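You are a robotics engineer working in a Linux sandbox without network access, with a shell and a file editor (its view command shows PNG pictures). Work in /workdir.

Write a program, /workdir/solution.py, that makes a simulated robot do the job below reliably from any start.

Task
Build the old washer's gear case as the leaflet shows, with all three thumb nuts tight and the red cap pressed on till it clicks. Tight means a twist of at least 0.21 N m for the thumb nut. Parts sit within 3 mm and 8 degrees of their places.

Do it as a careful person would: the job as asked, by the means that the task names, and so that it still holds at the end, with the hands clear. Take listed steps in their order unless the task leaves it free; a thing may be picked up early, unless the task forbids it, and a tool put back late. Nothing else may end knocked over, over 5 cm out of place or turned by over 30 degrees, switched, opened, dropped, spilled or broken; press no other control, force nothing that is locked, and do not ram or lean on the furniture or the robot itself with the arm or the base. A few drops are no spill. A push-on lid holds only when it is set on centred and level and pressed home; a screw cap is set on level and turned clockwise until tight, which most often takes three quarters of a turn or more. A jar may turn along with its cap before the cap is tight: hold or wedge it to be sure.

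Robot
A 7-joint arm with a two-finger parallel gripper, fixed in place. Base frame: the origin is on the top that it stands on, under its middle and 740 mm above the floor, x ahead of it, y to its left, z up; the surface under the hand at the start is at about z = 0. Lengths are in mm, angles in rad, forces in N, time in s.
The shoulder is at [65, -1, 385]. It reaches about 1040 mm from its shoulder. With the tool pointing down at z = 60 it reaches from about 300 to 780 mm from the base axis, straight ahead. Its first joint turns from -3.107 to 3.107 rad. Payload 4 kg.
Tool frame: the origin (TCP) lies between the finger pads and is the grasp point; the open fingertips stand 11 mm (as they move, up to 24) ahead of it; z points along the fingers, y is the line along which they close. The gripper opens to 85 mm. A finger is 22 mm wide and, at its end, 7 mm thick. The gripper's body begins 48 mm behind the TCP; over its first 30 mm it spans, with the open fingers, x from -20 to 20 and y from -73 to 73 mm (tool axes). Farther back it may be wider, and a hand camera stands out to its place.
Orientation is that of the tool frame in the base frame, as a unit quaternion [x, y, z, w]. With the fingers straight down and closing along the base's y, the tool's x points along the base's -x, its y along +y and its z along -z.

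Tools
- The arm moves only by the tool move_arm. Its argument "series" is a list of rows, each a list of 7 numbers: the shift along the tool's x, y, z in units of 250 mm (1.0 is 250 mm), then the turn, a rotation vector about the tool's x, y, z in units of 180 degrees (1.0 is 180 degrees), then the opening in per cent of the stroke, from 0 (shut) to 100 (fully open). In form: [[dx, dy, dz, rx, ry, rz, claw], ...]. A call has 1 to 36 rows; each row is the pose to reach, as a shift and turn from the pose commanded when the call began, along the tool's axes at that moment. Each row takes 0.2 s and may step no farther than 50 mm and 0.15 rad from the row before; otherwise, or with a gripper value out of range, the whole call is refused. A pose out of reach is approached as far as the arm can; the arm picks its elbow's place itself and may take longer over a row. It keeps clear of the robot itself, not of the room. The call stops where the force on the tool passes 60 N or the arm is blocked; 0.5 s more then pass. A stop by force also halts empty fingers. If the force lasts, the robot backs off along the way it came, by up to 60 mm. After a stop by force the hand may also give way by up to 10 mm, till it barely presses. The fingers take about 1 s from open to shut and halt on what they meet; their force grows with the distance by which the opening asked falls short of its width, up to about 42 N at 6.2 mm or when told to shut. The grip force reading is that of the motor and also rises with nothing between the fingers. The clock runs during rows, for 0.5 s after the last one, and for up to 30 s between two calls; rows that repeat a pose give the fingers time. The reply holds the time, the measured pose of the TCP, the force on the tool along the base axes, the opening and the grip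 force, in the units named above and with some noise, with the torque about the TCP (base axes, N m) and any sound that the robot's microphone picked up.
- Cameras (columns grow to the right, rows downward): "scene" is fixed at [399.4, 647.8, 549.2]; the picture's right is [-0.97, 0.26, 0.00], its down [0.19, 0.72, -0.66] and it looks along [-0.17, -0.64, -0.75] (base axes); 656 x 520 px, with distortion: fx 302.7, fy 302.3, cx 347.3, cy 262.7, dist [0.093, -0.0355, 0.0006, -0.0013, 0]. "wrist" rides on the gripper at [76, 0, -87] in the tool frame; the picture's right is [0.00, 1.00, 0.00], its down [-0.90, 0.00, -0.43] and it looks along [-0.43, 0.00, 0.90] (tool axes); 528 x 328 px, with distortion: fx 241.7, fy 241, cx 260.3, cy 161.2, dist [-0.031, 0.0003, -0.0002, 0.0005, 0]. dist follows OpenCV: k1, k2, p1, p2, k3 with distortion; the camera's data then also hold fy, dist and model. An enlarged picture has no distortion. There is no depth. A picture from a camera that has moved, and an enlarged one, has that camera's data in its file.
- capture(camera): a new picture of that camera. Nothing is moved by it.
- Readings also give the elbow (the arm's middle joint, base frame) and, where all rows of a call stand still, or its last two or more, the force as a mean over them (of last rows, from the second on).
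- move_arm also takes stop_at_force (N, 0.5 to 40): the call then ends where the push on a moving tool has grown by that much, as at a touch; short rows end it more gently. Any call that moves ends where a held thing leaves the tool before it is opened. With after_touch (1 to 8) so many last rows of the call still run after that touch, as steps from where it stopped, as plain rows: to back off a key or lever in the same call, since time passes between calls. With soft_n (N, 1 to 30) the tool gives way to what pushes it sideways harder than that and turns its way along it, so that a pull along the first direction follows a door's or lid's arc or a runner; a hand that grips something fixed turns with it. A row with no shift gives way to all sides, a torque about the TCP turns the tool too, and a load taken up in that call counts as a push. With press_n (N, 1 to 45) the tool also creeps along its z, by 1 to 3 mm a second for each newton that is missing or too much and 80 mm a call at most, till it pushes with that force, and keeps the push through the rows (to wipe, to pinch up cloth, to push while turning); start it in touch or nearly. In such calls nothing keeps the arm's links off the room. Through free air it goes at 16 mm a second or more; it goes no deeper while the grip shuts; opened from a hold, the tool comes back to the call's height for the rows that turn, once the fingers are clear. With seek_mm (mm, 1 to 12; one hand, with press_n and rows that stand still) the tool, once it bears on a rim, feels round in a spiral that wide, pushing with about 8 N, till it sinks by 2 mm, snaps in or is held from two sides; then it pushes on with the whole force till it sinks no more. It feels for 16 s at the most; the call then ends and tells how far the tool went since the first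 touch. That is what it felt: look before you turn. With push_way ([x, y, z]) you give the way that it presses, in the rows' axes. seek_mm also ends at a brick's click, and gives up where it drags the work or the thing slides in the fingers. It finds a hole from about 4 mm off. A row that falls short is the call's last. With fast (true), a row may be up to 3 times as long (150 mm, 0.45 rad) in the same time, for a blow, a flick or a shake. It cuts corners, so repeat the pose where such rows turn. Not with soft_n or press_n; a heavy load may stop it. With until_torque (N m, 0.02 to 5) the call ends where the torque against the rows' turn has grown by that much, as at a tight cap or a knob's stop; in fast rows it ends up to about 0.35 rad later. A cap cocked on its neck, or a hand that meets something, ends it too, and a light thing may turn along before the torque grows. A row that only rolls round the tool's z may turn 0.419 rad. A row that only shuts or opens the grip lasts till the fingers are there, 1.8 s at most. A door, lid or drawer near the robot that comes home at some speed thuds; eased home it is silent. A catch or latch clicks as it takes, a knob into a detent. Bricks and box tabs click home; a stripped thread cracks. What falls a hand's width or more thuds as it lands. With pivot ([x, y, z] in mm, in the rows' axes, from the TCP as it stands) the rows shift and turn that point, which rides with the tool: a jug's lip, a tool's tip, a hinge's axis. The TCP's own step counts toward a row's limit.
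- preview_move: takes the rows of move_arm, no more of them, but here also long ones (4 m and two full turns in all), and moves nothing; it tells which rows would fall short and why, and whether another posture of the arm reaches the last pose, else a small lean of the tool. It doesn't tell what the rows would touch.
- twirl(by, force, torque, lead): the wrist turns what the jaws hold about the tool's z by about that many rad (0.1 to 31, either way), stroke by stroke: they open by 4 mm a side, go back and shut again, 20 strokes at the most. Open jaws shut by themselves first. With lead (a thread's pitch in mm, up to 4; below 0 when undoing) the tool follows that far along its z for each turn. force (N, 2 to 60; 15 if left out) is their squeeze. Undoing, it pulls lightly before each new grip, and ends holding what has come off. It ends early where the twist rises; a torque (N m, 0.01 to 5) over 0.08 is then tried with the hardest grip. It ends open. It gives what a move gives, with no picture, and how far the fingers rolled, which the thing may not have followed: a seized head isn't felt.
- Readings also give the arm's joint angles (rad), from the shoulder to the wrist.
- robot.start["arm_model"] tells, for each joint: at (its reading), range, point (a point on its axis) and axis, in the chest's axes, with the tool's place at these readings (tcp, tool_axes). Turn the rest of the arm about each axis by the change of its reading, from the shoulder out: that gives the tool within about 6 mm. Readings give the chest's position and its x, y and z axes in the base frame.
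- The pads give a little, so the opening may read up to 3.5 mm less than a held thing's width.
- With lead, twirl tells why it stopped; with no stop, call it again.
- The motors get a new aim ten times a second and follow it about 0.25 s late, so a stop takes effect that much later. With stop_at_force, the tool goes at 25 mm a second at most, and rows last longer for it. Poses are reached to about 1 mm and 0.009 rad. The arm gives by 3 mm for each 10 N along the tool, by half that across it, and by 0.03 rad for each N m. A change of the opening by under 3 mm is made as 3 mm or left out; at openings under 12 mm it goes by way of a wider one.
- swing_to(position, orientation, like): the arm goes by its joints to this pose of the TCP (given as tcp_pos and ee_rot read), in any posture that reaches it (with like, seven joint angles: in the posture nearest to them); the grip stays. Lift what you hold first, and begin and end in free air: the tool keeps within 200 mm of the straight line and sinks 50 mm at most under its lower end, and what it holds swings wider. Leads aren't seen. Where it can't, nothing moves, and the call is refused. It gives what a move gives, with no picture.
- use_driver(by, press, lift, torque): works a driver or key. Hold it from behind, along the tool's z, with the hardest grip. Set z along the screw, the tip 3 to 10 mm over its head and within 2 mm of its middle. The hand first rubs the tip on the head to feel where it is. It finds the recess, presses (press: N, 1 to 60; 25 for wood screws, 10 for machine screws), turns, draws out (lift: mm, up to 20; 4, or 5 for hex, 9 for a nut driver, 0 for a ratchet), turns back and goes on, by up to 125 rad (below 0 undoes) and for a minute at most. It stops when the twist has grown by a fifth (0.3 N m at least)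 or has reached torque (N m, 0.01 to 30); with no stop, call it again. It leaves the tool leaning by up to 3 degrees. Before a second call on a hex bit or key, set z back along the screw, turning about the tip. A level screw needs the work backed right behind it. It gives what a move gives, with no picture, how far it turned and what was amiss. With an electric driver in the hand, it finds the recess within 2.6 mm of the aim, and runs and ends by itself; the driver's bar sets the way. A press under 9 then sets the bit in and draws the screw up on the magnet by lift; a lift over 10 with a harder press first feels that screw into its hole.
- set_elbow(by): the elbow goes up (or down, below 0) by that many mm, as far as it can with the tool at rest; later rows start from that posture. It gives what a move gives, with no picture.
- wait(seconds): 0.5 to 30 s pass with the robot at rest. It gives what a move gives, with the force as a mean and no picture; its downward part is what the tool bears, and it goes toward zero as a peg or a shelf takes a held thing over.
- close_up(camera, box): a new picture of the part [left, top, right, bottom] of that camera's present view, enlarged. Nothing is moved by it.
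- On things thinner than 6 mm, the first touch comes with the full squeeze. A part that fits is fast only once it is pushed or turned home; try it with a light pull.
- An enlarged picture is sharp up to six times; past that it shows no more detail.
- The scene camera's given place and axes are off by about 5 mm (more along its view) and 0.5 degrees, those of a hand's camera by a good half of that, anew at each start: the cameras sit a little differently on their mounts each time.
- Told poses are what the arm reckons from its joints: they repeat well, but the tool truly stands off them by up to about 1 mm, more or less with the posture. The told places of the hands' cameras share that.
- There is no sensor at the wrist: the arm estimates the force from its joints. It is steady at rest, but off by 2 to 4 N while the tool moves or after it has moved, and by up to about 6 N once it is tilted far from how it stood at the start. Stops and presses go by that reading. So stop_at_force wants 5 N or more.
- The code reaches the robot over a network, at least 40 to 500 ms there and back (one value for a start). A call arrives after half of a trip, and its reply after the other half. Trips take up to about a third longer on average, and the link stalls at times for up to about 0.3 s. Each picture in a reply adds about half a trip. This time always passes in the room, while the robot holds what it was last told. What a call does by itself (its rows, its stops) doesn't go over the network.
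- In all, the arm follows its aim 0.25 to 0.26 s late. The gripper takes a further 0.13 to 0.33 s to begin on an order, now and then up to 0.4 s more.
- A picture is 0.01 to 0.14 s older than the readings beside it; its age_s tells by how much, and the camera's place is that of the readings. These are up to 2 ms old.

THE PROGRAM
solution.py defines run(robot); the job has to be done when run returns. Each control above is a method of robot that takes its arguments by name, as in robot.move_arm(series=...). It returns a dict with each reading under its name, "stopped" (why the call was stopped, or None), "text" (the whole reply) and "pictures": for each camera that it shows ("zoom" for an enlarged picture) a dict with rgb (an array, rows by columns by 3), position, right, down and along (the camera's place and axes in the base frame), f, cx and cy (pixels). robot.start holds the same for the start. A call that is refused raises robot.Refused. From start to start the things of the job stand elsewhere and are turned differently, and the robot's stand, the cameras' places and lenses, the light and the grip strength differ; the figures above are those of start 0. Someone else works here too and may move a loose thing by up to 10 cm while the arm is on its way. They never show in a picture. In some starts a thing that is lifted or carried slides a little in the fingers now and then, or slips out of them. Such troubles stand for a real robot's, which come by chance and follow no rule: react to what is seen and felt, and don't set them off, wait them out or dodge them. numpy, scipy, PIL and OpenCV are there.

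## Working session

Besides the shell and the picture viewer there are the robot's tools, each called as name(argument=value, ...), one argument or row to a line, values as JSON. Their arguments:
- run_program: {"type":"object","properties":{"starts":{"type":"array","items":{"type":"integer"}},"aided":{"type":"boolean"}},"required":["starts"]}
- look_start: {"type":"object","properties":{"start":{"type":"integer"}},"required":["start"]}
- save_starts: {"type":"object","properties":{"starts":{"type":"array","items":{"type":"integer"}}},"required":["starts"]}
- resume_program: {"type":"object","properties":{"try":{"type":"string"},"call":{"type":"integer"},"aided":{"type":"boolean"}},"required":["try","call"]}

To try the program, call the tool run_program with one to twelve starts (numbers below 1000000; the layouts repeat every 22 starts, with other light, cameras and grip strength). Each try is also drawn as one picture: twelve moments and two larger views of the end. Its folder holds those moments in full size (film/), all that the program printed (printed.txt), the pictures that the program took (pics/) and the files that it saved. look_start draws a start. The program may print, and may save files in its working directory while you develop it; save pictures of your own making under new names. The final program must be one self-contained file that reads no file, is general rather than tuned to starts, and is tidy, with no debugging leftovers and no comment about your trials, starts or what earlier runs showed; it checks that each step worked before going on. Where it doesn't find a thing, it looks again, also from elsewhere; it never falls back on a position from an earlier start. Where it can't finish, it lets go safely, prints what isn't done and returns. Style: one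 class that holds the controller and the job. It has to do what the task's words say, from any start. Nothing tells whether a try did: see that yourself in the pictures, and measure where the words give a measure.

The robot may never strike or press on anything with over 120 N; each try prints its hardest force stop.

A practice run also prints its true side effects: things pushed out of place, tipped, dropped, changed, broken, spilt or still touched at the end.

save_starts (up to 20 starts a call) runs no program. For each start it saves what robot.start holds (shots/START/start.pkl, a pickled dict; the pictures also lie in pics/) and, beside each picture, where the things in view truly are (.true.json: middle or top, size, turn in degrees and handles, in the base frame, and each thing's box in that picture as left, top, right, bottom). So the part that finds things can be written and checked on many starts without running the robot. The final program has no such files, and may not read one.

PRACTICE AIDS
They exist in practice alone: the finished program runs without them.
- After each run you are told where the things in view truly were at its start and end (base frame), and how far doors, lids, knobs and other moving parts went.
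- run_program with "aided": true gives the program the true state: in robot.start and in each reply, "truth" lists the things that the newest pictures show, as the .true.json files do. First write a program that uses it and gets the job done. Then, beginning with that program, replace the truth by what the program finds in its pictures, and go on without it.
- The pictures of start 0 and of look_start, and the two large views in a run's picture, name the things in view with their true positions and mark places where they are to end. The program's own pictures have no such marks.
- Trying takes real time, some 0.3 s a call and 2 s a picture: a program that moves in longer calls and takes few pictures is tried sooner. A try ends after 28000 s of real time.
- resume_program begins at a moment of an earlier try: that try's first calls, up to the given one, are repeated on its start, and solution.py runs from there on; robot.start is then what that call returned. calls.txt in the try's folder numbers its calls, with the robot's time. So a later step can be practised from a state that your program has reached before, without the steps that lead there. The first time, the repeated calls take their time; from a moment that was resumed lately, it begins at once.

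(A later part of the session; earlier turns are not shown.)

```bash
cd /workdir; cat dev/main.py | sed -n 1,520p
```

```text
"""Assemble the washer's gear case as its leaflet shows.

Every part is a turned shape with a known half section.  The program finds the parts by
fitting the edges of those shapes to the wrist camera's pictures, measures each part again
in the hand beside the pin that it goes on, feels it home and checks it in a last picture.
Lengths are in mm, angles in rad; a pose is a 4 x 4 matrix in the robot's base frame, and a
part's own frame has its origin in the middle of its foot and z up its axis.
"""
from collections import namedtuple
from contextlib import suppress
from functools import cache
from itertools import islice, product
from types import SimpleNamespace

import cv2
import numpy as np
from scipy.ndimage import maximum_filter
from scipy.optimize import least_squares
from scipy.spatial.transform import Rotation

# Colours as the least and the most of (log red/green, log blue/green, log relative brightness).
GREY = (-.15, -.15, -9), (.17, .15, 9)
DARK = (-.15, -.15, -9), (.2, .15, .25)
LIGHT = (-.14, -.3, .1), (.2, .15, 9)
RED = (.45, -.4, -9), (9, .3, 9)
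BLUE = (-9, .2, -9), (-.1, 9, 9)
BRASS = (0, -9, -9), (.9, -.4, 9)
GREEN = (-.6, -.45, -9), (-.06, -.01, 9)

# section: corners (radius, height, how crisp that edge looks); width and depth: of the grip.
Kind = namedtuple('Kind', 'section colour width depth', defaults=(GREY, 0, 0))
KINDS = {
    'bearing': Kind([(6.2, 0, 0), (13, 0, 0), (13, 9.3, .5), (12.4, 10, 1), (7.2, 10, 1),
                     (6.2, 9, .5)], LIGHT, 26, 8),
    'bush': Kind([(5, 0, 0), (10, 0, .3), (10, 9.3, .5), (9.4, 10, .5), (7, 10, .3),
                  (7, 34.8, .5), (6, 36, 1), (4.2, 36, 1)], BRASS, 14, 18),
    'planet': Kind([(7.8, 0, 0), (16.8, 0, .2), (16.2, 16, .3), (11, 16, 0), (11, 25.3, .3),
                    (10.5, 26, .6), (7.2, 26, 1)], LIGHT, 22, 8.5),
    'sun': Kind([(0, 0, 0), (14.5, 0, .2), (14.5, 16, .3), (6, 16, .3), (6, 83.4, 1),
                 (4.6, 85, 1), (0, 85, 0)], GREY, 12, 28),
    'ring': Kind([(48.5, 0, 0), (58, 0, .3), (58, 37, .5), (56.9, 38, 1), (49.8, 38, 1),
                  (48.5, 36.7, 0)], DARK, 10.4, 6.5),
    'cover': Kind([(6.2, 0, 0), (60, 0, 0), (60, 4, .3), (59, 5, 1), (19, 5, .3), (19, 20, .5),
                   (18, 21, 1), (6.2, 21, 1)], GREY, 38, 11),
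    'nut': Kind([(4.5, 0, 0), (9, 0, 0), (9, 5, 0), (14.1, 5, 0), (14.1, 15, .2), (13.4, 16, 1),
                 (4.5, 16, 1)], DARK, 28, 11),
    'seal': Kind([(6.2, 0, 0), (15, 0, .5), (15, 9, 1), (14.45, 10, .5), (7.25, 10, .5),
                  (6.2, 8.7, 1)], BLUE, 30, 8),
    'pulley': Kind([(6.2, 0, 0), (27.8, 0, .3), (27.8, 15.5, .3), (27.5, 16, 1), (7.4, 16, 1),
                    (6.2, 15, .5)], GREY, 56, 13),
    'cap': Kind([(6.8, 0, 0), (11, 0, 0), (11, .8, .5), (11, 14, 1), (9, 16, 1), (0, 16, 0)],
                RED, 22, 12),
    'base': Kind([(0, 0, 0), (82, 0, .3), (82, 13, .5), (80.9, 14, 1), (62.5, 14, 0),
                  (62.5, 18, .5), (58.5, 18, .5), (58.5, 14, .5), (0, 14, 0)]),
    'post': Kind([(0, 0, 0), (6, 0, 0), (6, 19.8, .4), (4.85, 21, 1), (0, 21, 0)]),
    'pin': Kind([(0, 0, 0), (4, 0, 0), (4, 34, .4), (3.08, 35, 1), (0, 35, 0)]),
    'stud': Kind([(0, 0, 0), (4, 0, 0), (4, 59, .4), (3.08, 60, 1), (0, 60, 0)]),
    'pin tip': Kind([(0, 0, 0), (4, 0, 0), (4, 5, .4), (3.08, 6, 1), (0, 6, 0)]),
    'post tip': Kind([(0, 0, 0), (6, 0, 0), (6, 4.8, .4), (4.85, 6, 1), (0, 6, 0)]),
    'bush tip': Kind([(4.2, 0, 0), (7, 0, 0), (7, 4.8, .5), (6, 6, 1), (4.2, 6, 1)]),
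    'sun tip': Kind([(0, 0, 0), (6, 0, 0), (6, 4.4, .7), (4.6, 6, 1), (0, 6, 0)]),
}
PARTS = [name for name, kind in KINDS.items() if kind.width]
COUNTS = dict.fromkeys(PARTS, 1) | {'bearing': 2, 'bush': 4, 'planet': 4, 'nut': 3}
PRESS_FITS = 'bearing', 'seal', 'cap'
SLACK = {'ring': 2, 'nut': 13}       # how high over its seat a part may be left unpressed
TIPS = {'pin': 'pin tip', 'stud': 'pin tip', 'post': 'post tip', 'bush': 'bush tip',
        'sun': 'sun tip'}
PLATE = 14                   # height of the base's plate, on which post, pins and studs stand
PIN_CIRCLE, STUD_CIRCLE = 31.5, 71
EAR_RIMS, EAR_TOP = (4.9, 12.4), 5
RING_WALL = 53.25            # radius of the middle of the ring gear's wall
PITCH = 1.25                 # of the studs' thread
TIGHT = .21                  # N m
STROKE = 85                  # the gripper's widest opening
LEANS = -.63, 1.08           # how far the hand can lean before camera or wrist meet the mat
NUDGES = (0, 0), (0, 0), (1.3, 0), (-1.3, 0), (0, 1.2), (0, -1.2), (2.5, 0), (-2.5, 0)
UP = np.array([0., 0, 1])

Thing = namedtuple('Thing', 'name pose likeness', defaults=(1.,))


class Setback(Exception):
    """A step did not work out; it can be tried again."""


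def frame(origin=(0, 0, 0), turn=(0, 0, 0)):
    """The pose with this origin, turned by this rotation vector."""
    pose = np.eye(4)
    pose[:3, :3], pose[:3, 3] = Rotation.from_rotvec(turn).as_matrix(), origin
    return pose


def apply(pose, points):
    return np.asarray(points, float) @ pose[:3, :3].T + pose[:3, 3]


def turned(pose, turn, about):
    """The pose after a turn about a point of the base frame."""
    return frame(about, turn) @ frame(-np.asarray(about)) @ pose


def tool_pose(stance):
    """The tool's pose for (x, y, z, yaw, lean); yaw and lean point to the camera's side."""
    down = frame(stance[:3], UP * stance[3]) @ frame(turn=(np.pi, 0, 0))
    return down @ frame(turn=(0, stance[4], 0))


def wrapped(angle, about=0., period=2 * np.pi):
    return about + (angle - about + period / 2) % period - period / 2


def level(angle):
    """Level unit vectors at these compass angles."""
    return np.stack([np.cos(angle), np.sin(angle), 0 * angle], -1)


def spaced(count, start=0.):
    return start + np.arange(count) * 2 * np.pi / count


def square(span, step):
    """Level shifts on a square grid."""
    ticks = np.arange(-round(span / step), round(span / step) + 1) * step
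    return np.stack(np.meshgrid(ticks, ticks, [0.], indexing='ij'), -1)[:, :, 0]


def ears():
    """The middles of the cover's three ears, in its own frame."""
    return STUD_CIRCLE * level(spaced(3)) + UP * EAR_TOP


def height(name):
    return max(corner[1] for corner in KINDS[name].section)


def radius(name):
    return STUD_CIRCLE + 13 if name == 'cover' else max(c[0] for c in KINDS[name].section)


def top(thing):
    return apply(thing.pose, UP * height(thing.name))


def middle(thing):
    return apply(thing.pose, UP * height(thing.name) / 2)


def over(thing, z):
    """The thing's pose, raised by this much."""
    return frame(UP * z) @ thing.pose


def surface(thing):
    """Points all over a thing, in the base frame."""
    corners = np.array(KINDS[thing.name].section)[:, :2]
    rims = [rim for a, b in zip(corners, corners[1:])
            for rim in np.linspace(a, b, int(np.linalg.norm(b - a) / 8) + 2)[1:]]
    points = [r * level(spaced(int(r) + 10)) + UP * z for r, z in rims]
    if thing.name == 'cover':
        points += [ear + r * level(spaced(20)) for ear in ears() for r in EAR_RIMS]
    return apply(thing.pose, np.vstack(points))


@cache
def core(name, skin, solid):
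    """A part's half section less a skin, in cells of 0.1 mm from 2 mm under its foot."""
    corners = [corner[:2] for corner in KINDS[name].section] + [(0, height(name)), (0, 0)] * solid
    cells = (np.array(corners) * 10).round().astype(np.int32) + (0, 20)
    body = cv2.fillPoly(np.zeros((900, 900), np.uint8), [cells], 1)
    return cv2.erode(body, np.ones((round(20 * skin) + 1,) * 2)) > 0


def within(name, points, skin, solid=False):
    """Which points of a part's own frame lie under its skin; if solid, its bore counts too."""
    cells = np.stack([points[..., 2] + 2, np.hypot(points[..., 0], points[..., 1])]) * 10
    return core(name, skin, solid)[tuple(cells.round().clip(0, 899).astype(int))]


def overlap(one, other):
    """Whether two things would take up the same room."""
    return np.linalg.norm(middle(one) - middle(other)) < 8 or any(
        within(b.name, apply(np.linalg.inv(b.pose), surface(a)), 2.5, b.name != 'ring').any()
        for a, b in ((one, other), (other, one)))


def resting(name, turn, spot):
    """The pose of a part that is turned from upright and rests with its middle over the spot."""
    thing = Thing(name, frame(turn=turn))
    return frame(spot - np.r_[middle(thing)[:2], surface(thing)[:, 2].min()]) @ thing.pose


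def attitudes(name):
    """Turns from upright in which a fallen part may come to rest."""
    if radius(name) > 30:
        tilts = .15, .3, .45, .6
    else:
        tilts = .3, .55, .8, 1.05, 1.3, 1.55
        tilts += {'bush': (1.7, 2, 2.4, 2.8, np.pi), 'sun': (1.7,)}.get(name, ())
        tilts += (1.8, 2.1, 2.35, 2.6, 2.85, np.pi) * (name in ('planet', 'nut', 'cap'))
    density = max(26, .8 * height(name))
    return [0 * UP] + [tilt * way for tilt in tilts
                       for way in level(spaced(int(density * np.sin(tilt)) + 1))]


def waists(name):
    """Heights and widths at which a lying part can be gripped, its widest barrel first."""
    section = KINDS[name].section
    (low, high, r), *slimmer = [
        (low, high, r) for (r, low, _), (r_above, high, _) in zip(section, section[1:])
        if abs(r - r_above) < 1 and high > low + 8]
    return [((low + high) / 2, 2 * r)] + [(z, 2 * r) for low, high, r in slimmer
                                          for z in np.arange(low + 14, max(high - 6, low + 15), 12)]


def fingertip(gap):
    """How far the fingertips stand ahead of the TCP at this opening."""
    return np.sqrt(57.5 ** 2 - (gap / 2 - 5.7) ** 2) - 33


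def hand_boxes(gap):
    """The low and high corners of boxes that fill the hand, in the tool's frame with y >= 0."""
    side, tip = gap / 2, fingertip(gap)
    return np.array([[(-11, side, tip - 6), (11, side + 7, tip)],
                     [(-11, side, tip - 30), (11, side + 14, tip - 6)],
                     [(-20, side, tip - 42), (20, side + 24, tip - 25)],
                     [(-20, side, -48), (20, min(side + 40, 73), tip - 42)],
                     [(-20, 0, -78), (20, 73, -48)],
                     [(-45, 0, -330), (45, 50, -78)],
                     [(40, 0, -115), (100, 45, -62)]]).transpose(1, 0, 2)


def camera_pose(picture):
    axes = Rotation.from_matrix(np.c_[picture['right'], picture['down'], picture['along']])
    return frame(picture['position'], axes.as_rotvec())


def hues(rgb):
    """A picture in the terms in which the colours above are given."""
    logs = np.log(cv2.GaussianBlur(rgb, (0, 0), .8).astype(np.float32) + 8)
    brightness = logs.max(2) - np.median(logs.max(2))
    return np.dstack([logs[..., ::2] - logs[..., 1:2], brightness])


def is_colour(values, colour):
    return ((values > colour[0]) & (values < colour[1])).all(-1)


def sample(image, pixels):
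    """The image at these pixels (complex: column + i row), for a 2-D array of them."""
    return cv2.remap(image, pixels.real.astype(np.float32), pixels.imag.astype(np.float32),
                     cv2.INTER_LINEAR)


class Builder:
    def __init__(self, robot):
        self.robot = robot
        self.snapped = False         # whether a snap was heard since the last grasp
        self.strained = False        # whether a joint has come to its end
        self.read(robot.start)
        self.adopt_reading()
        self.opening = self.gap
        self.lens = robot.start['pictures']['wrist']
        self.eye = np.linalg.inv(self.tool) @ camera_pose(self.lens)
        self.mount = np.eye(4)       # how the wrist camera sits off its told place
        self.cast = np.zeros(3)      # the hue in which it shows grey
        model = robot.start['arm_model']
        shoulder, elbow, wrist = np.array(model['point'])[1::2]
        self.shoulder = shoulder + robot.start['chest position']
        self.links = np.linalg.norm(elbow - shoulder), np.linalg.norm(wrist - elbow)
        self.hand_length = np.linalg.norm(wrist - model['tcp'])
        self.floor = 0.              # height of the mat
        self.front = self.goal[3]    # the yaw that keeps the camera on the mat's free side
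        self.mat = self.mat_size = None
        self.backdrop = None         # points of a slope behind the mat, where the leaflet stands
        self.built, self.loose = [], []
        self.held = None             # the Thing in the hand, with its pose in the tool's frame
        self.last_seen = None        # where to begin looking for a part that is missing
        self.tried = []              # stances in which the present part was gripped or pushed
        self.fumbles = 0             # grasps in a row that have failed
        self.refuted = []            # places where a close look showed no such part
        self.doubts = []             # what could not be made sure of

    # ------------------------------------------------------------------ moving

    def read(self, reply):
        self.tool = frame(reply['tcp_pos'], Rotation.from_quat(reply['ee_rot']).as_rotvec())
        self.gap, self.torque = reply['finger_gap'], reply['ft_torque'][2]
        self.elbow = reply['elbow']
        self.snapped |= 'snap' in reply['text'] or 'click' in reply['text']
        return reply

    def adopt_reading(self):
        """Go on from the measured pose, as the arm does after a stop."""
        azimuth = np.arctan2(self.tool[1, 3], self.tool[0, 3])
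        yaw = wrapped(np.arctan2(self.tool[0, 1], -self.tool[1, 1]), azimuth)
        self.aim = self.tool.copy()
        self.goal = np.r_[self.tool[:3, 3], yaw, np.arctan2(self.tool[2, 0], -self.tool[2, 2])]

    def send(self, rows, **options):
        """Run rows of (shift, turn); True if they ended at the force or torque asked for."""
        series = [[*(np.asarray(shift) / 250).tolist(), *(np.asarray(turn) / np.pi).tolist(),
                   float(np.clip(100 * self.opening / STROKE, 0, 100))] for shift, turn in rows]
        reply = self.read(self.robot.move_arm(series=series, **options))
        stopped = reply['stopped'] or ''
        if options and 'asked' in stopped:
            return True
        self.strained |= 'out of reach' in reply['text']
        if stopped or 'out of reach' in reply['text']:
            self.adopt_reading()
            raise Setback(stopped or 'a pose was out of reach')
        return False

    def move(self, *stances, step=45., free=True, guard=None):
        """Go through these stances; True if a straight, guarded move met something.

        Rows count from the commanded pose, which is tracked in `aim`; in free air it is
        drawn toward the measured pose, so that what error is left gets smaller.
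        """
        path = [self.goal]
        for stance in stances:
            change = stance - path[-1]
            count = max(np.linalg.norm(change[:3]) / step, np.linalg.norm(change[3:]) / .13, 1)
            path += list(np.linspace(path[-1], stance, int(np.ceil(count)) + 1)[1:])
        for first in range(1, len(path), 22):
            piece = path[first:first + 22]
            poses = [np.linalg.inv(self.aim) @ tool_pose(stance) for stance in piece]
            met = self.send([(pose[:3, 3], Rotation.from_matrix(pose[:3, :3]).as_rotvec())
                             for pose in poses], **({'stop_at_force': guard} if guard else {}))
            way, self.goal = (piece[-1] - self.goal)[:3], piece[-1].copy()
            if met:
                self.goal[:3] -= way * (way @ (self.goal[:3] - self.tool[:3, 3])) / (way @ way)
            self.aim = tool_pose(self.goal)
            if met:
                return True
        if free and not guard:
            error = np.linalg.inv(self.aim) @ self.tool
            self.aim = self.aim @ frame(.5 * error[:3, 3],
                                        .3 * Rotation.from_matrix(error[:3, :3]).as_rotvec())
        return False

    def rise_to(self, z, **options):
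        return self.move(np.r_[self.goal[:2], z, self.goal[3:]], **options)

    def grip(self, opening):
        self.opening = opening
        self.send([((0, 0, 0), (0, 0, 0))])

    def touch(self, lowest):
        """Sink till the fingertips rest firmly on something; how high they stand there."""
        for _ in range(3):
            self.rise_to(lowest, step=3, guard=7)
            touched = self.tool[2, 3]
            self.rise_to(touched - 3, free=False)
            if self.tool[2, 3] > touched - 1.2:
                return self.tool[2, 3] - fingertip(self.opening)
        raise Setback('nothing was felt where it should be')

    def release(self):
        """Take the load off the arm and open the fingers a little."""
        self.rise_to(max(self.tool[2, 3] - 1, self.goal[2]), free=False)
        self.grip(max(self.gap, self.opening) + 6)

    def roll(self, angle, sink=0., **options):
        """Roll the upright hand clockwise from above; True if it ended at the torque asked for."""
        count = int(abs(angle) / .41) + 1
        shares = np.arange(1, count + 1) / count
        met = self.send([(UP * sink * share, UP * angle * share) for share in shares], **options)
        if met:
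            self.adopt_reading()
        else:
            self.goal -= 0, 0, sink, angle, 0
            self.aim = self.aim @ frame(UP * sink, UP * angle)
        return met

    def azimuth(self, point):
        return wrapped(np.arctan2(*(point - self.shoulder)[1::-1]), self.front)

    def reaches(self, stance):
        """Whether the arm gets there; leaning far at a slant to the arm turns its wrist over."""
        wrist = apply(tool_pose(stance), (0, 0, -self.hand_length))
        aside = abs(stance[3] - self.azimuth(stance[:3]))
        far = np.linalg.norm((stance[:3] - self.shoulder)[:2]) > 450
        return (275 < np.linalg.norm(wrist - self.shoulder) < sum(self.links) - 25 and aside < 2.6
                and (stance[4] < .52 or aside < .35 or far and 1.35 < aside < 1.7))

    def raise_elbow(self):
        """Bring the elbow back up, away from the room, if it has sunk to one side."""
        line = apply(self.tool, (0, 0, -self.hand_length)) - self.shoulder
        (upper, lower), span = self.links, np.linalg.norm(line)
        along = (upper ** 2 - lower ** 2 + span ** 2) / (2 * span)
        highest = along * line[2] + np.sqrt(max(upper ** 2 - along ** 2, 0)) * np.hypot(*line[:2])
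        sunk = self.shoulder[2] + highest / span - self.elbow[2]
        if sunk > 25:
            self.read(self.robot.set_elbow(by=float(sunk)))

    def untwist(self):
        """Swing the arm back into the posture that it began in, high over the mat's front."""
        stance = np.r_[apply(self.mat, (self.mat_size[0] / 4, 0, 280)), self.front, 0]
        for place in (np.r_[self.goal[:2], stance[2]], stance[:3]):
            with suppress(Setback):
                self.move(np.r_[place, self.goal[3:]])
        with suppress(self.robot.Refused):
            self.read(self.robot.swing_to(
                position=stance[:3].tolist(), like=self.robot.start['joint angles'],
                orientation=Rotation.from_matrix(tool_pose(stance)[:3, :3]).as_quat().tolist()))
        self.adopt_reading()
        self.strained = False

    def clear_height(self, stance):
        """The least height of the TCP at which hand and load pass over everything here."""
        below = fingertip(min(self.opening, self.gap)) + 11 * abs(stance[4])
        width = self.gap / 2 + 55 + 200 * (abs(stance[4]) > .4)
        if self.held:
            pose = tool_pose(np.r_[0, 0, 0, stance[3:]]) @ self.held.pose
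            load = surface(Thing(self.held.name, pose))
            spread = np.hypot(*load.T[:2]).max()
            below, width = max(below, .08 * spread - load[:, 2].min()), max(width, spread + 20)
        tops = [middle(thing)[2] + height(thing.name) / 2 * abs(thing.pose[2, 2])
                + radius(thing.name) * np.hypot(*thing.pose[:2, 2])
                for things, doubt in ((self.built, 0), (self.loose, 60)) for thing in things
                if np.linalg.norm(middle(thing)[:2] - stance[:2])
                < width + radius(thing.name) + doubt]
        return max(tops + [self.floor + height('ring')]) + 12 + below

    def withdraw(self):
        """Rise straight out of whatever is near, unless the hand is clear already."""
        if self.goal[2] < self.clear_height(self.goal) - 1:
            self.rise_to(self.clear_height(self.goal))

    def travel(self, stance):
        """Go straight up, across as low as is safe, and stop above or at the stance."""
        corners, leaning = [self.goal, stance], max(abs(self.goal[4]), abs(stance[4])) > .4
        if leaning:
            corners[1:1] = [np.r_[corner[:4], 0] for corner in corners]
        path = np.vstack([
            np.linspace(a, b, 2 + int(max(np.linalg.norm((b - a)[:2]) / 30, abs(b - a)[4] / .13)))
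            for a, b in zip(corners, corners[1:])])
        heights = np.array([self.clear_height(point) for point in path])
        heights[0], heights[-1] = max(heights[0], self.goal[2]), max(heights[-1], stance[2])
        end = np.r_[stance[:2], heights[-1], stance[3:]]
        apart = abs(np.arange(len(path)) - np.arange(len(path))[:, None]).clip(1) - 1
        heights = (heights - 25 * apart).max(1)
        path[:, 2] = np.minimum(np.maximum.accumulate(heights),
                                np.maximum.accumulate(heights[::-1])[::-1])
        path = np.vstack([path, end])
        turning = np.cumsum(abs(np.diff(path[:, 3:], axis=0, prepend=path[:1, 3:])).sum(1))
        legs = turning // (.6 if leaning else 2.4)
        for leg in np.unique(legs):
            self.move(*path[legs == leg])
            if legs[-1]:
                self.raise_elbow()

    def others(self, thing):
        return [other for other in self.built + self.loose if other is not thing]

    def roomiest(self, choices, skip=None):
        """Of (cost, stance, gap) choices, the cheapest stance and gap, crowding included."""
        things = [surface(thing) for thing in self.others(skip)] + [self.backdrop]
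        points, firsts = np.vstack(things), np.cumsum([0] + [len(some) for some in things[:-1]])
        best, least = None, np.inf
        for cost, stance, gap in sorted(choices, key=lambda choice: choice[0]):
            if cost < least and self.reaches(stance) and self.reaches(stance + (0, 0, 80, 0, 0)):
                local = apply(np.linalg.inv(tool_pose(stance)), points)[:, None]
                local[..., 1] = abs(local[..., 1])
                room = np.linalg.norm(local - local.clip(*hand_boxes(gap)), axis=2).min(1)
                cost += ((7 - np.minimum.reduceat(room, firsts)).clip(0) ** 2).sum()
                cost += 250 * (room < 1).any() + 1000 * (room[firsts[-1]:] < 5).any()
                if cost < least:
                    best, least = (stance, gap), cost
        if best is None:
            raise Setback('the place is out of reach')
        return best

    def yaws(self, span=90, step=7.5):
        """(cost, yaw) for yaws round the one that keeps the camera on the mat's free side."""
        turns = np.radians(np.arange(-span, span + 1, step))
        return zip(4 * abs(turns), self.front + turns)

    # ------------------------------------------------------------------ seeing

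    def look(self, points, margin):
        """An enlarged wrist picture of these points with a margin round them."""
        around = (np.reshape(points, (-1, 1, 3)) + margin * level(spaced(8))).reshape(-1, 3)
        local = apply(np.linalg.inv(self.tool @ self.eye @ self.mount), around)
        pixels = self.lens['f'] * local[:, :2] / local[:, 2:].clip(10)
        pixels += self.lens['cx'], self.lens['cy']
        full = np.array(self.lens['rgb'].shape[1::-1])
        low, high = pixels.min(0).clip(0, full), pixels.max(0).clip(0, full)
        size = full * np.clip(((high - low) / full).max(), 1 / 6, 1)
        corner = ((low + high - size) / 2).clip(0, full - size)
        box = [round(float(edge)) for edge in (*corner, *(corner + size))]
        reply = self.robot.close_up(camera='wrist', box=box)
        return self.make_view(reply['pictures']['zoom'], self.tool, self.gap)

    def make_view(self, picture, tool, gap):
        """A picture with its camera's pose and a map of its edges' directions."""
        smooth = cv2.GaussianBlur(np.log(picture['rgb'].astype(np.float32) + 30), (0, 0), .8)
        slopes = [cv2.Sobel(smooth, cv2.CV_32F, *order, scale=.125) for order in ((1, 0), (0, 1))]
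        tensor = ((slopes[0] + 1j * slopes[1]) ** 2).sum(2)
        power = np.abs(tensor).astype(np.float32)
        rows, columns = np.indices(power.shape)
        here, across = columns + 1j * rows, np.exp(.5j * np.angle(tensor))
        ridge = (power >= sample(power, here + across)) & (power > sample(power, here - across))
        noise = 12 * np.median(power) + 1e-5
        edges = ridge * tensor / (power + noise)
        told = camera_pose(picture)
        return SimpleNamespace(
            told=told, camera=told @ self.mount, f=picture['f'], tool=tool, gap=gap,
            centre=picture['cx'] + 1j * picture['cy'], slopes=slopes, noise=noise, blurred={},
            edges=np.dstack([edges.real, edges.imag]).astype(np.float32),
            hues=hues(picture['rgb']), glare=(picture['rgb'].max(2) > 235).astype(np.float32))

    @staticmethod
    def project(view, points):
        local = (points - view.camera[:3, 3]) @ view.camera[:3, :3]
        return view.centre + view.f * (local[..., 0] + 1j * local[..., 1]) / local[..., 2]

    def in_sight(self, view, name, pose, points):
        """Which of a part's own points are hidden neither by itself nor by the fingers."""
```

```bash
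cd /workdir; cat runs/023_start4422/log.txt | cut -c1-400 | head -40; cat dev/ev.sh dev/lg.sh dev/mk.sh dev/hooks.py
```

```text
#1 t=3 r=2 move_arm[22] survey<_survey2  p=[511.4, 53.8, 367.7] F=[0.9, 0.9, 0.6] T=[-0.18, 0.06, -0.01] gap=85.0 gf=0.1 j7=3.06 the upper arm leant on something, up to 38 N | stops so far: 1 | stopped in row 10: the arm was blocked; the commanded pose is now the measured one
Traceback (most recent call last):
  File "solution.py", line 1558, in _bld2
    try: _bld(self)
         ~~~~^^^^^^
  File "solution.py", line 1407, in build
    self.survey()
    ~~~~~~~~~~~^^
  File "solution.py", line 1550, in _survey2
    if not _RESUME: return _survey(self)
                           ~~~~~~~^^^^^^
  File "solution.py", line 853, in survey
    self.move(np.r_[self.goal[:2], high, self.goal[3:]],
    ~~~~~~~~~^^^^^^^^^^^^^^^^^^^^^^^^^^^^^^^^^^^^^^^^^^^
  File "solution.py", line 328, in move
    met = self.send([(pose[:3, 3], Rotation.from_matrix(pose[:3, :3]).as_rotvec())
  File "solution.py", line 311, in send
    raise Setback(stopped or 'a pose was out of reach')
<run_path>.Setback: stopped in row 10: the arm was blocked; the commanded pose is now the measured one

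#2 t=4 r=1 move_arm[1] finish<run  p=[511.2, 56.8, 373.8] F=[0.5, -0.2, -0.2] T=[-0.07, 0.1, -0.11] gap=85.0 gf=0.1 j7=3.06 the upper arm leant on something, up to 43 N | hardest press of base, trunk or arm so far: 43 N | stops so far: 1
== end at call 2 t=4 real=3
#!/bin/bash
# usage: ev.sh run from to [width] : events only
awk -v a=$2 -v b=$3 '/^#/{n=substr($1,2)+0; next} n>=a && n<=b && !/take_stock|-> pick|-> sight|^ +\[/{print n, $0}' /workdir/runs/$1/log.txt | sed -E 's/ +/ /g; s/; the commanded.*//; s/ head [-0-9.]*//' | cut -c1-${4:-190}
#!/bin/bash
# usage: lg.sh run from to [width]
sed -E 's/ ?\|? ?joints allow a turn[^]]*\]//; s/mean force: \[[^]]*\]//; s/ T=\[[^]]*\]//; s/move_arm//; s/; the commanded pose.*//; s/the force on the tool changed by as much as was asked/GUARD/' /workdir/runs/$1/log.txt | awk -v a=$2 -v b=$3 '/^#/{n=substr($1,2)+0} n>=a && n<=b' | grep -v close_up | cut -c1-${4:-200}
#!/bin/bash
# usage: mk.sh [stop_after_installs] [resume_state] [extra_file]
cd /workdir
{ cat dev/main.py; echo; echo "_STOP=${1:-99}; _RESUME='${2:-}'; _TRACE=['sight','start_on','slide_down','height_on','press','feel','screw','tighten','run_down','pick','put_on','search','untwist']"; cat dev/hooks.py; [ -n "$3" ] && cat $3; } > solution.py
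python -c "import ast;ast.parse(open('/workdir/solution.py').read())"


# ======================= development hooks (not part of the final program) =======================
import pickle as _pk, time as _time, traceback as _tb, os as _os, sys as _sys
np.set_printoptions(precision=2, suppress=True, linewidth=200)
_LOG = open('log.txt', 'a', buffering=1)
_S = SimpleNamespace(n=0, t=0., views=0, inst=0, depth=0)
def _log(*a): print(*a, file=_LOG)
def _r(x, d=1): return np.round(np.asarray(x, float), d).tolist()

class _Robot:
    def __init__(self, robot): self._robot = robot; self.start = robot.start; self.Refused = robot.Refused
    def __getattr__(self, name):
        f = getattr(self._robot, name)
        def call(**k):
            t0 = _time.time()
            try: r = f(**k)
            except self.Refused as e:
                _log('REFUSED', name, e, k); raise
            _S.n += 1; _S.t = r.get('t', _S.t)
            who = _sys._getframe(1); chain = []
            while who and len(chain) < 3:
                if who.f_code.co_name not in ('send', 'move', 'rise_to', 'call', 'wrapper', '<listcomp>'): chain.append(who.f_code.co_name)
                who = who.f_back
            opts = {a: b for a, b in k.items() if a not in ('series', 'camera')}
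            extra = [l for l in r['text'].split('\n') if not l.startswith(('t:', 'tcp_pos', 'ee_rot', 'force:', 'ft_torque', 'finger_', 'joint angles', 'elbow', 'chest', 'picture', 'truth', 'joints allow', 'mean force'))]
            if 'tcp_pos' in r and name != 'close_up':
                _log(f"#{_S.n} t={_S.t:.0f} r={_time.time()-t0:.0f} {name}[{len(k.get('series', []))}] {'<'.join(chain[:2])} {opts or ''} p={_r(r['tcp_pos'])} F={_r(r['force'])} T={_r(r['ft_torque'], 3)} gap={r['finger_gap']} gf={r['finger_force']} j7={r['joint angles'][6]:.2f}", ' | '.join(extra)[:330])
            else:
                _log(f"#{_S.n} t={_S.t:.0f} {name} {'<'.join(chain[:2])} {opts}")
            return r
        return call

_mv = Builder.make_view
def _make_view(self, picture, tool, gap):
    v = _mv(self, picture, tool, gap); v.rgb = picture['rgb']; v.n = _S.n; v.k = 0
    p = {k: picture[k] for k in ('position', 'right', 'down', 'along', 'f', 'cx', 'cy', 'rgb')}
    p.update(R=tool[:3, :3], tcp=tool[:3, 3], gap=gap, mount=self.mount, held=tuple(self.held) if self.held else None)
    _pk.dump(p, open(f'v{_S.n:04d}.pkl', 'wb'))
    return v
Builder.make_view = _make_view
_fit = Builder.fit
def _fit2(self, view, name, guesses, span, *a, **k):
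    pose, score = _fit(self, view, name, guesses, span, *a, **k)
    who = _sys._getframe(1).f_code.co_name
    if who not in ('candidates', 'adjust', '<listcomp>', '<genexpr>', 'fit_tilted'):
        tint = self.tint(view, name, pose)
        _log(f"   fit {who} {name} {_r(pose[:3, 3], 2)} axis {_r(pose[:2, 2], 3)} head {np.degrees(np.arctan2(pose[1, 0], pose[0, 0])):.1f} score {score:.2f} tint {_r(tint, 2)} d={_r(pose[:3, 3] - guesses[0][:3, 3])}")
        im = cv2.resize(view.rgb[:, :, ::-1], None, fx=2, fy=2, interpolation=cv2.INTER_CUBIC)
        P, _, w = self.outline(view, name, pose)
        for u, ww in zip(self.project(view, apply(pose, P)), w):
            cv2.circle(im, (int((u.real + .5) * 32 - 8), int((u.imag + .5) * 32 - 8)), 16, (0, 0, 255) if ww == 1 else (255, 0, 255), -1, cv2.LINE_AA, 4)
        cv2.putText(im, f'{who} {name} {score:.2f}', (4, im.shape[0] - 8), 0, .9, (0, 255, 255), 2)
        cv2.imwrite(f'o{view.n:04d}_{view.k}.jpg', im, [1, 80]); view.k += 1
    return pose, score
Builder.fit = _fit2
def _traced(name, show):
    f = getattr(Builder, name)
    def wrapper(self, *a, **k):
        try: out = f(self, *a, **k)
        except Setback as e:
            _log(f'  !! {name}: Setback {e}'); raise
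        _log(f'  -> {name}', show(self, a, out)); return out
    setattr(Builder, name, wrapper)
def _things(ts): return '; '.join(f'{t.name} {t.pose[0, 3]:.0f},{t.pose[1, 3]:.0f},{t.pose[2, 3]:.0f} {t.likeness:.2f}' + ('' if t.pose[2, 2] > .99 else f' ax{_r(t.pose[:3, 2], 2)}') for t in sorted(ts, key=lambda t: t.name))
for _n in _TRACE:
    if hasattr(Builder, _n): _traced(_n, lambda s, a, o: o if not isinstance(o, np.ndarray) else _r(o, 2))
_traced('locate', lambda s, a, o: _things([a[0]]) + ' => ' + (_things([o]) if o else 'None'))
_traced('candidates', lambda s, a, o: _things(o) if len(a) > 3 and a[3] < 175 else '.') if 0 else None
_traced('take_stock', lambda s, a, o: _things(s.loose))
_traced('measure_base', lambda s, a, o: f'{_r(s.built[0].pose[:3, 3], 2)} {_r(s.built[2].pose[:3, 3], 2)} {_r(s.built[6].pose[:3, 3], 2)} mount {_r(s.mount[:3, 3], 2)} {_r(Rotation.from_matrix(s.mount[:3, :3]).as_rotvec(), 4)}')

_cand = Builder.candidates
def _cand2(self, view, name, spot, span, fallen=False):
    out = _cand(self, view, name, spot, span, fallen)
    if fallen: _log('  -> fallen', view.n, _r(spot, 0), _things([t for t in out if t.likeness > .15]))
    return out
Builder.candidates = _cand2
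def _plain(x):
    if isinstance(x, Thing): return ('#T', *x)
    if isinstance(x, list): return [_plain(y) for y in x]
    return x
def _unplain(x):
    if isinstance(x, tuple) and x and isinstance(x[0], str) and x[0] == '#T': return Thing(*x[1:])
    if isinstance(x, list): return [_unplain(y) for y in x]
    return x
_install, _survey = Builder.install, Builder.survey
def _install2(self, name, seat, *a, **k):
    _S.inst += 1
    if _RESUME and _S.inst < _S.resume_inst: return Thing(name, seat)
    if _RESUME and _S.inst == _S.resume_inst: self.built = _S.built
    if _S.inst > _STOP: raise RuntimeError('dev stop')
    _log(f'== install {_S.inst} {name} at call {_S.n} t={_S.t:.0f} real={_time.time() - _S.t0:.0f}')
    _pk.dump((_S.n, _S.inst, {k: _plain(v) for k, v in self.__dict__.items() if k not in ('robot', 'reply')}), open(f'state{_S.inst:02d}.pk', 'wb'))
    return _install(self, name, seat, *a, **k)
def _survey2(self):
    if not _RESUME: return _survey(self)
    _S.n, _S.resume_inst, state = _pk.load(open(_RESUME, 'rb'))
    self.__dict__.update({k: _unplain(v) for k, v in state.items()})
    _S.built = self.built; self.built = self.built[:9]
Builder.install, Builder.survey = _install2, _survey2

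_bld = Builder.build
def _bld2(self):
    try: _bld(self)
    except Exception: _log(_tb.format_exc()); raise
Builder.build = _bld2

def run(robot):
    _S.t0 = _time.time()
    if _RESUME:
        first = _pk.load(open(_os.path.dirname(_RESUME) + '/start.pk', 'rb'))
        robot.start.update({k: first[k] for k in ('arm_model',) if k not in robot.start})
        robot.start.setdefault('pictures', {}).update(first['pictures'])
    _pk.dump({k: v for k, v in robot.start.items() if k != 'truth'}, open('start.pk', 'wb'))
    try: Builder(_Robot(robot)).run()
    except Exception:
        _log(_tb.format_exc()); print(_tb.format_exc()[-600:])
    _log(f'== end at call {_S.n} t={_S.t:.0f} real={_time.time() - _S.t0:.0f}')
```

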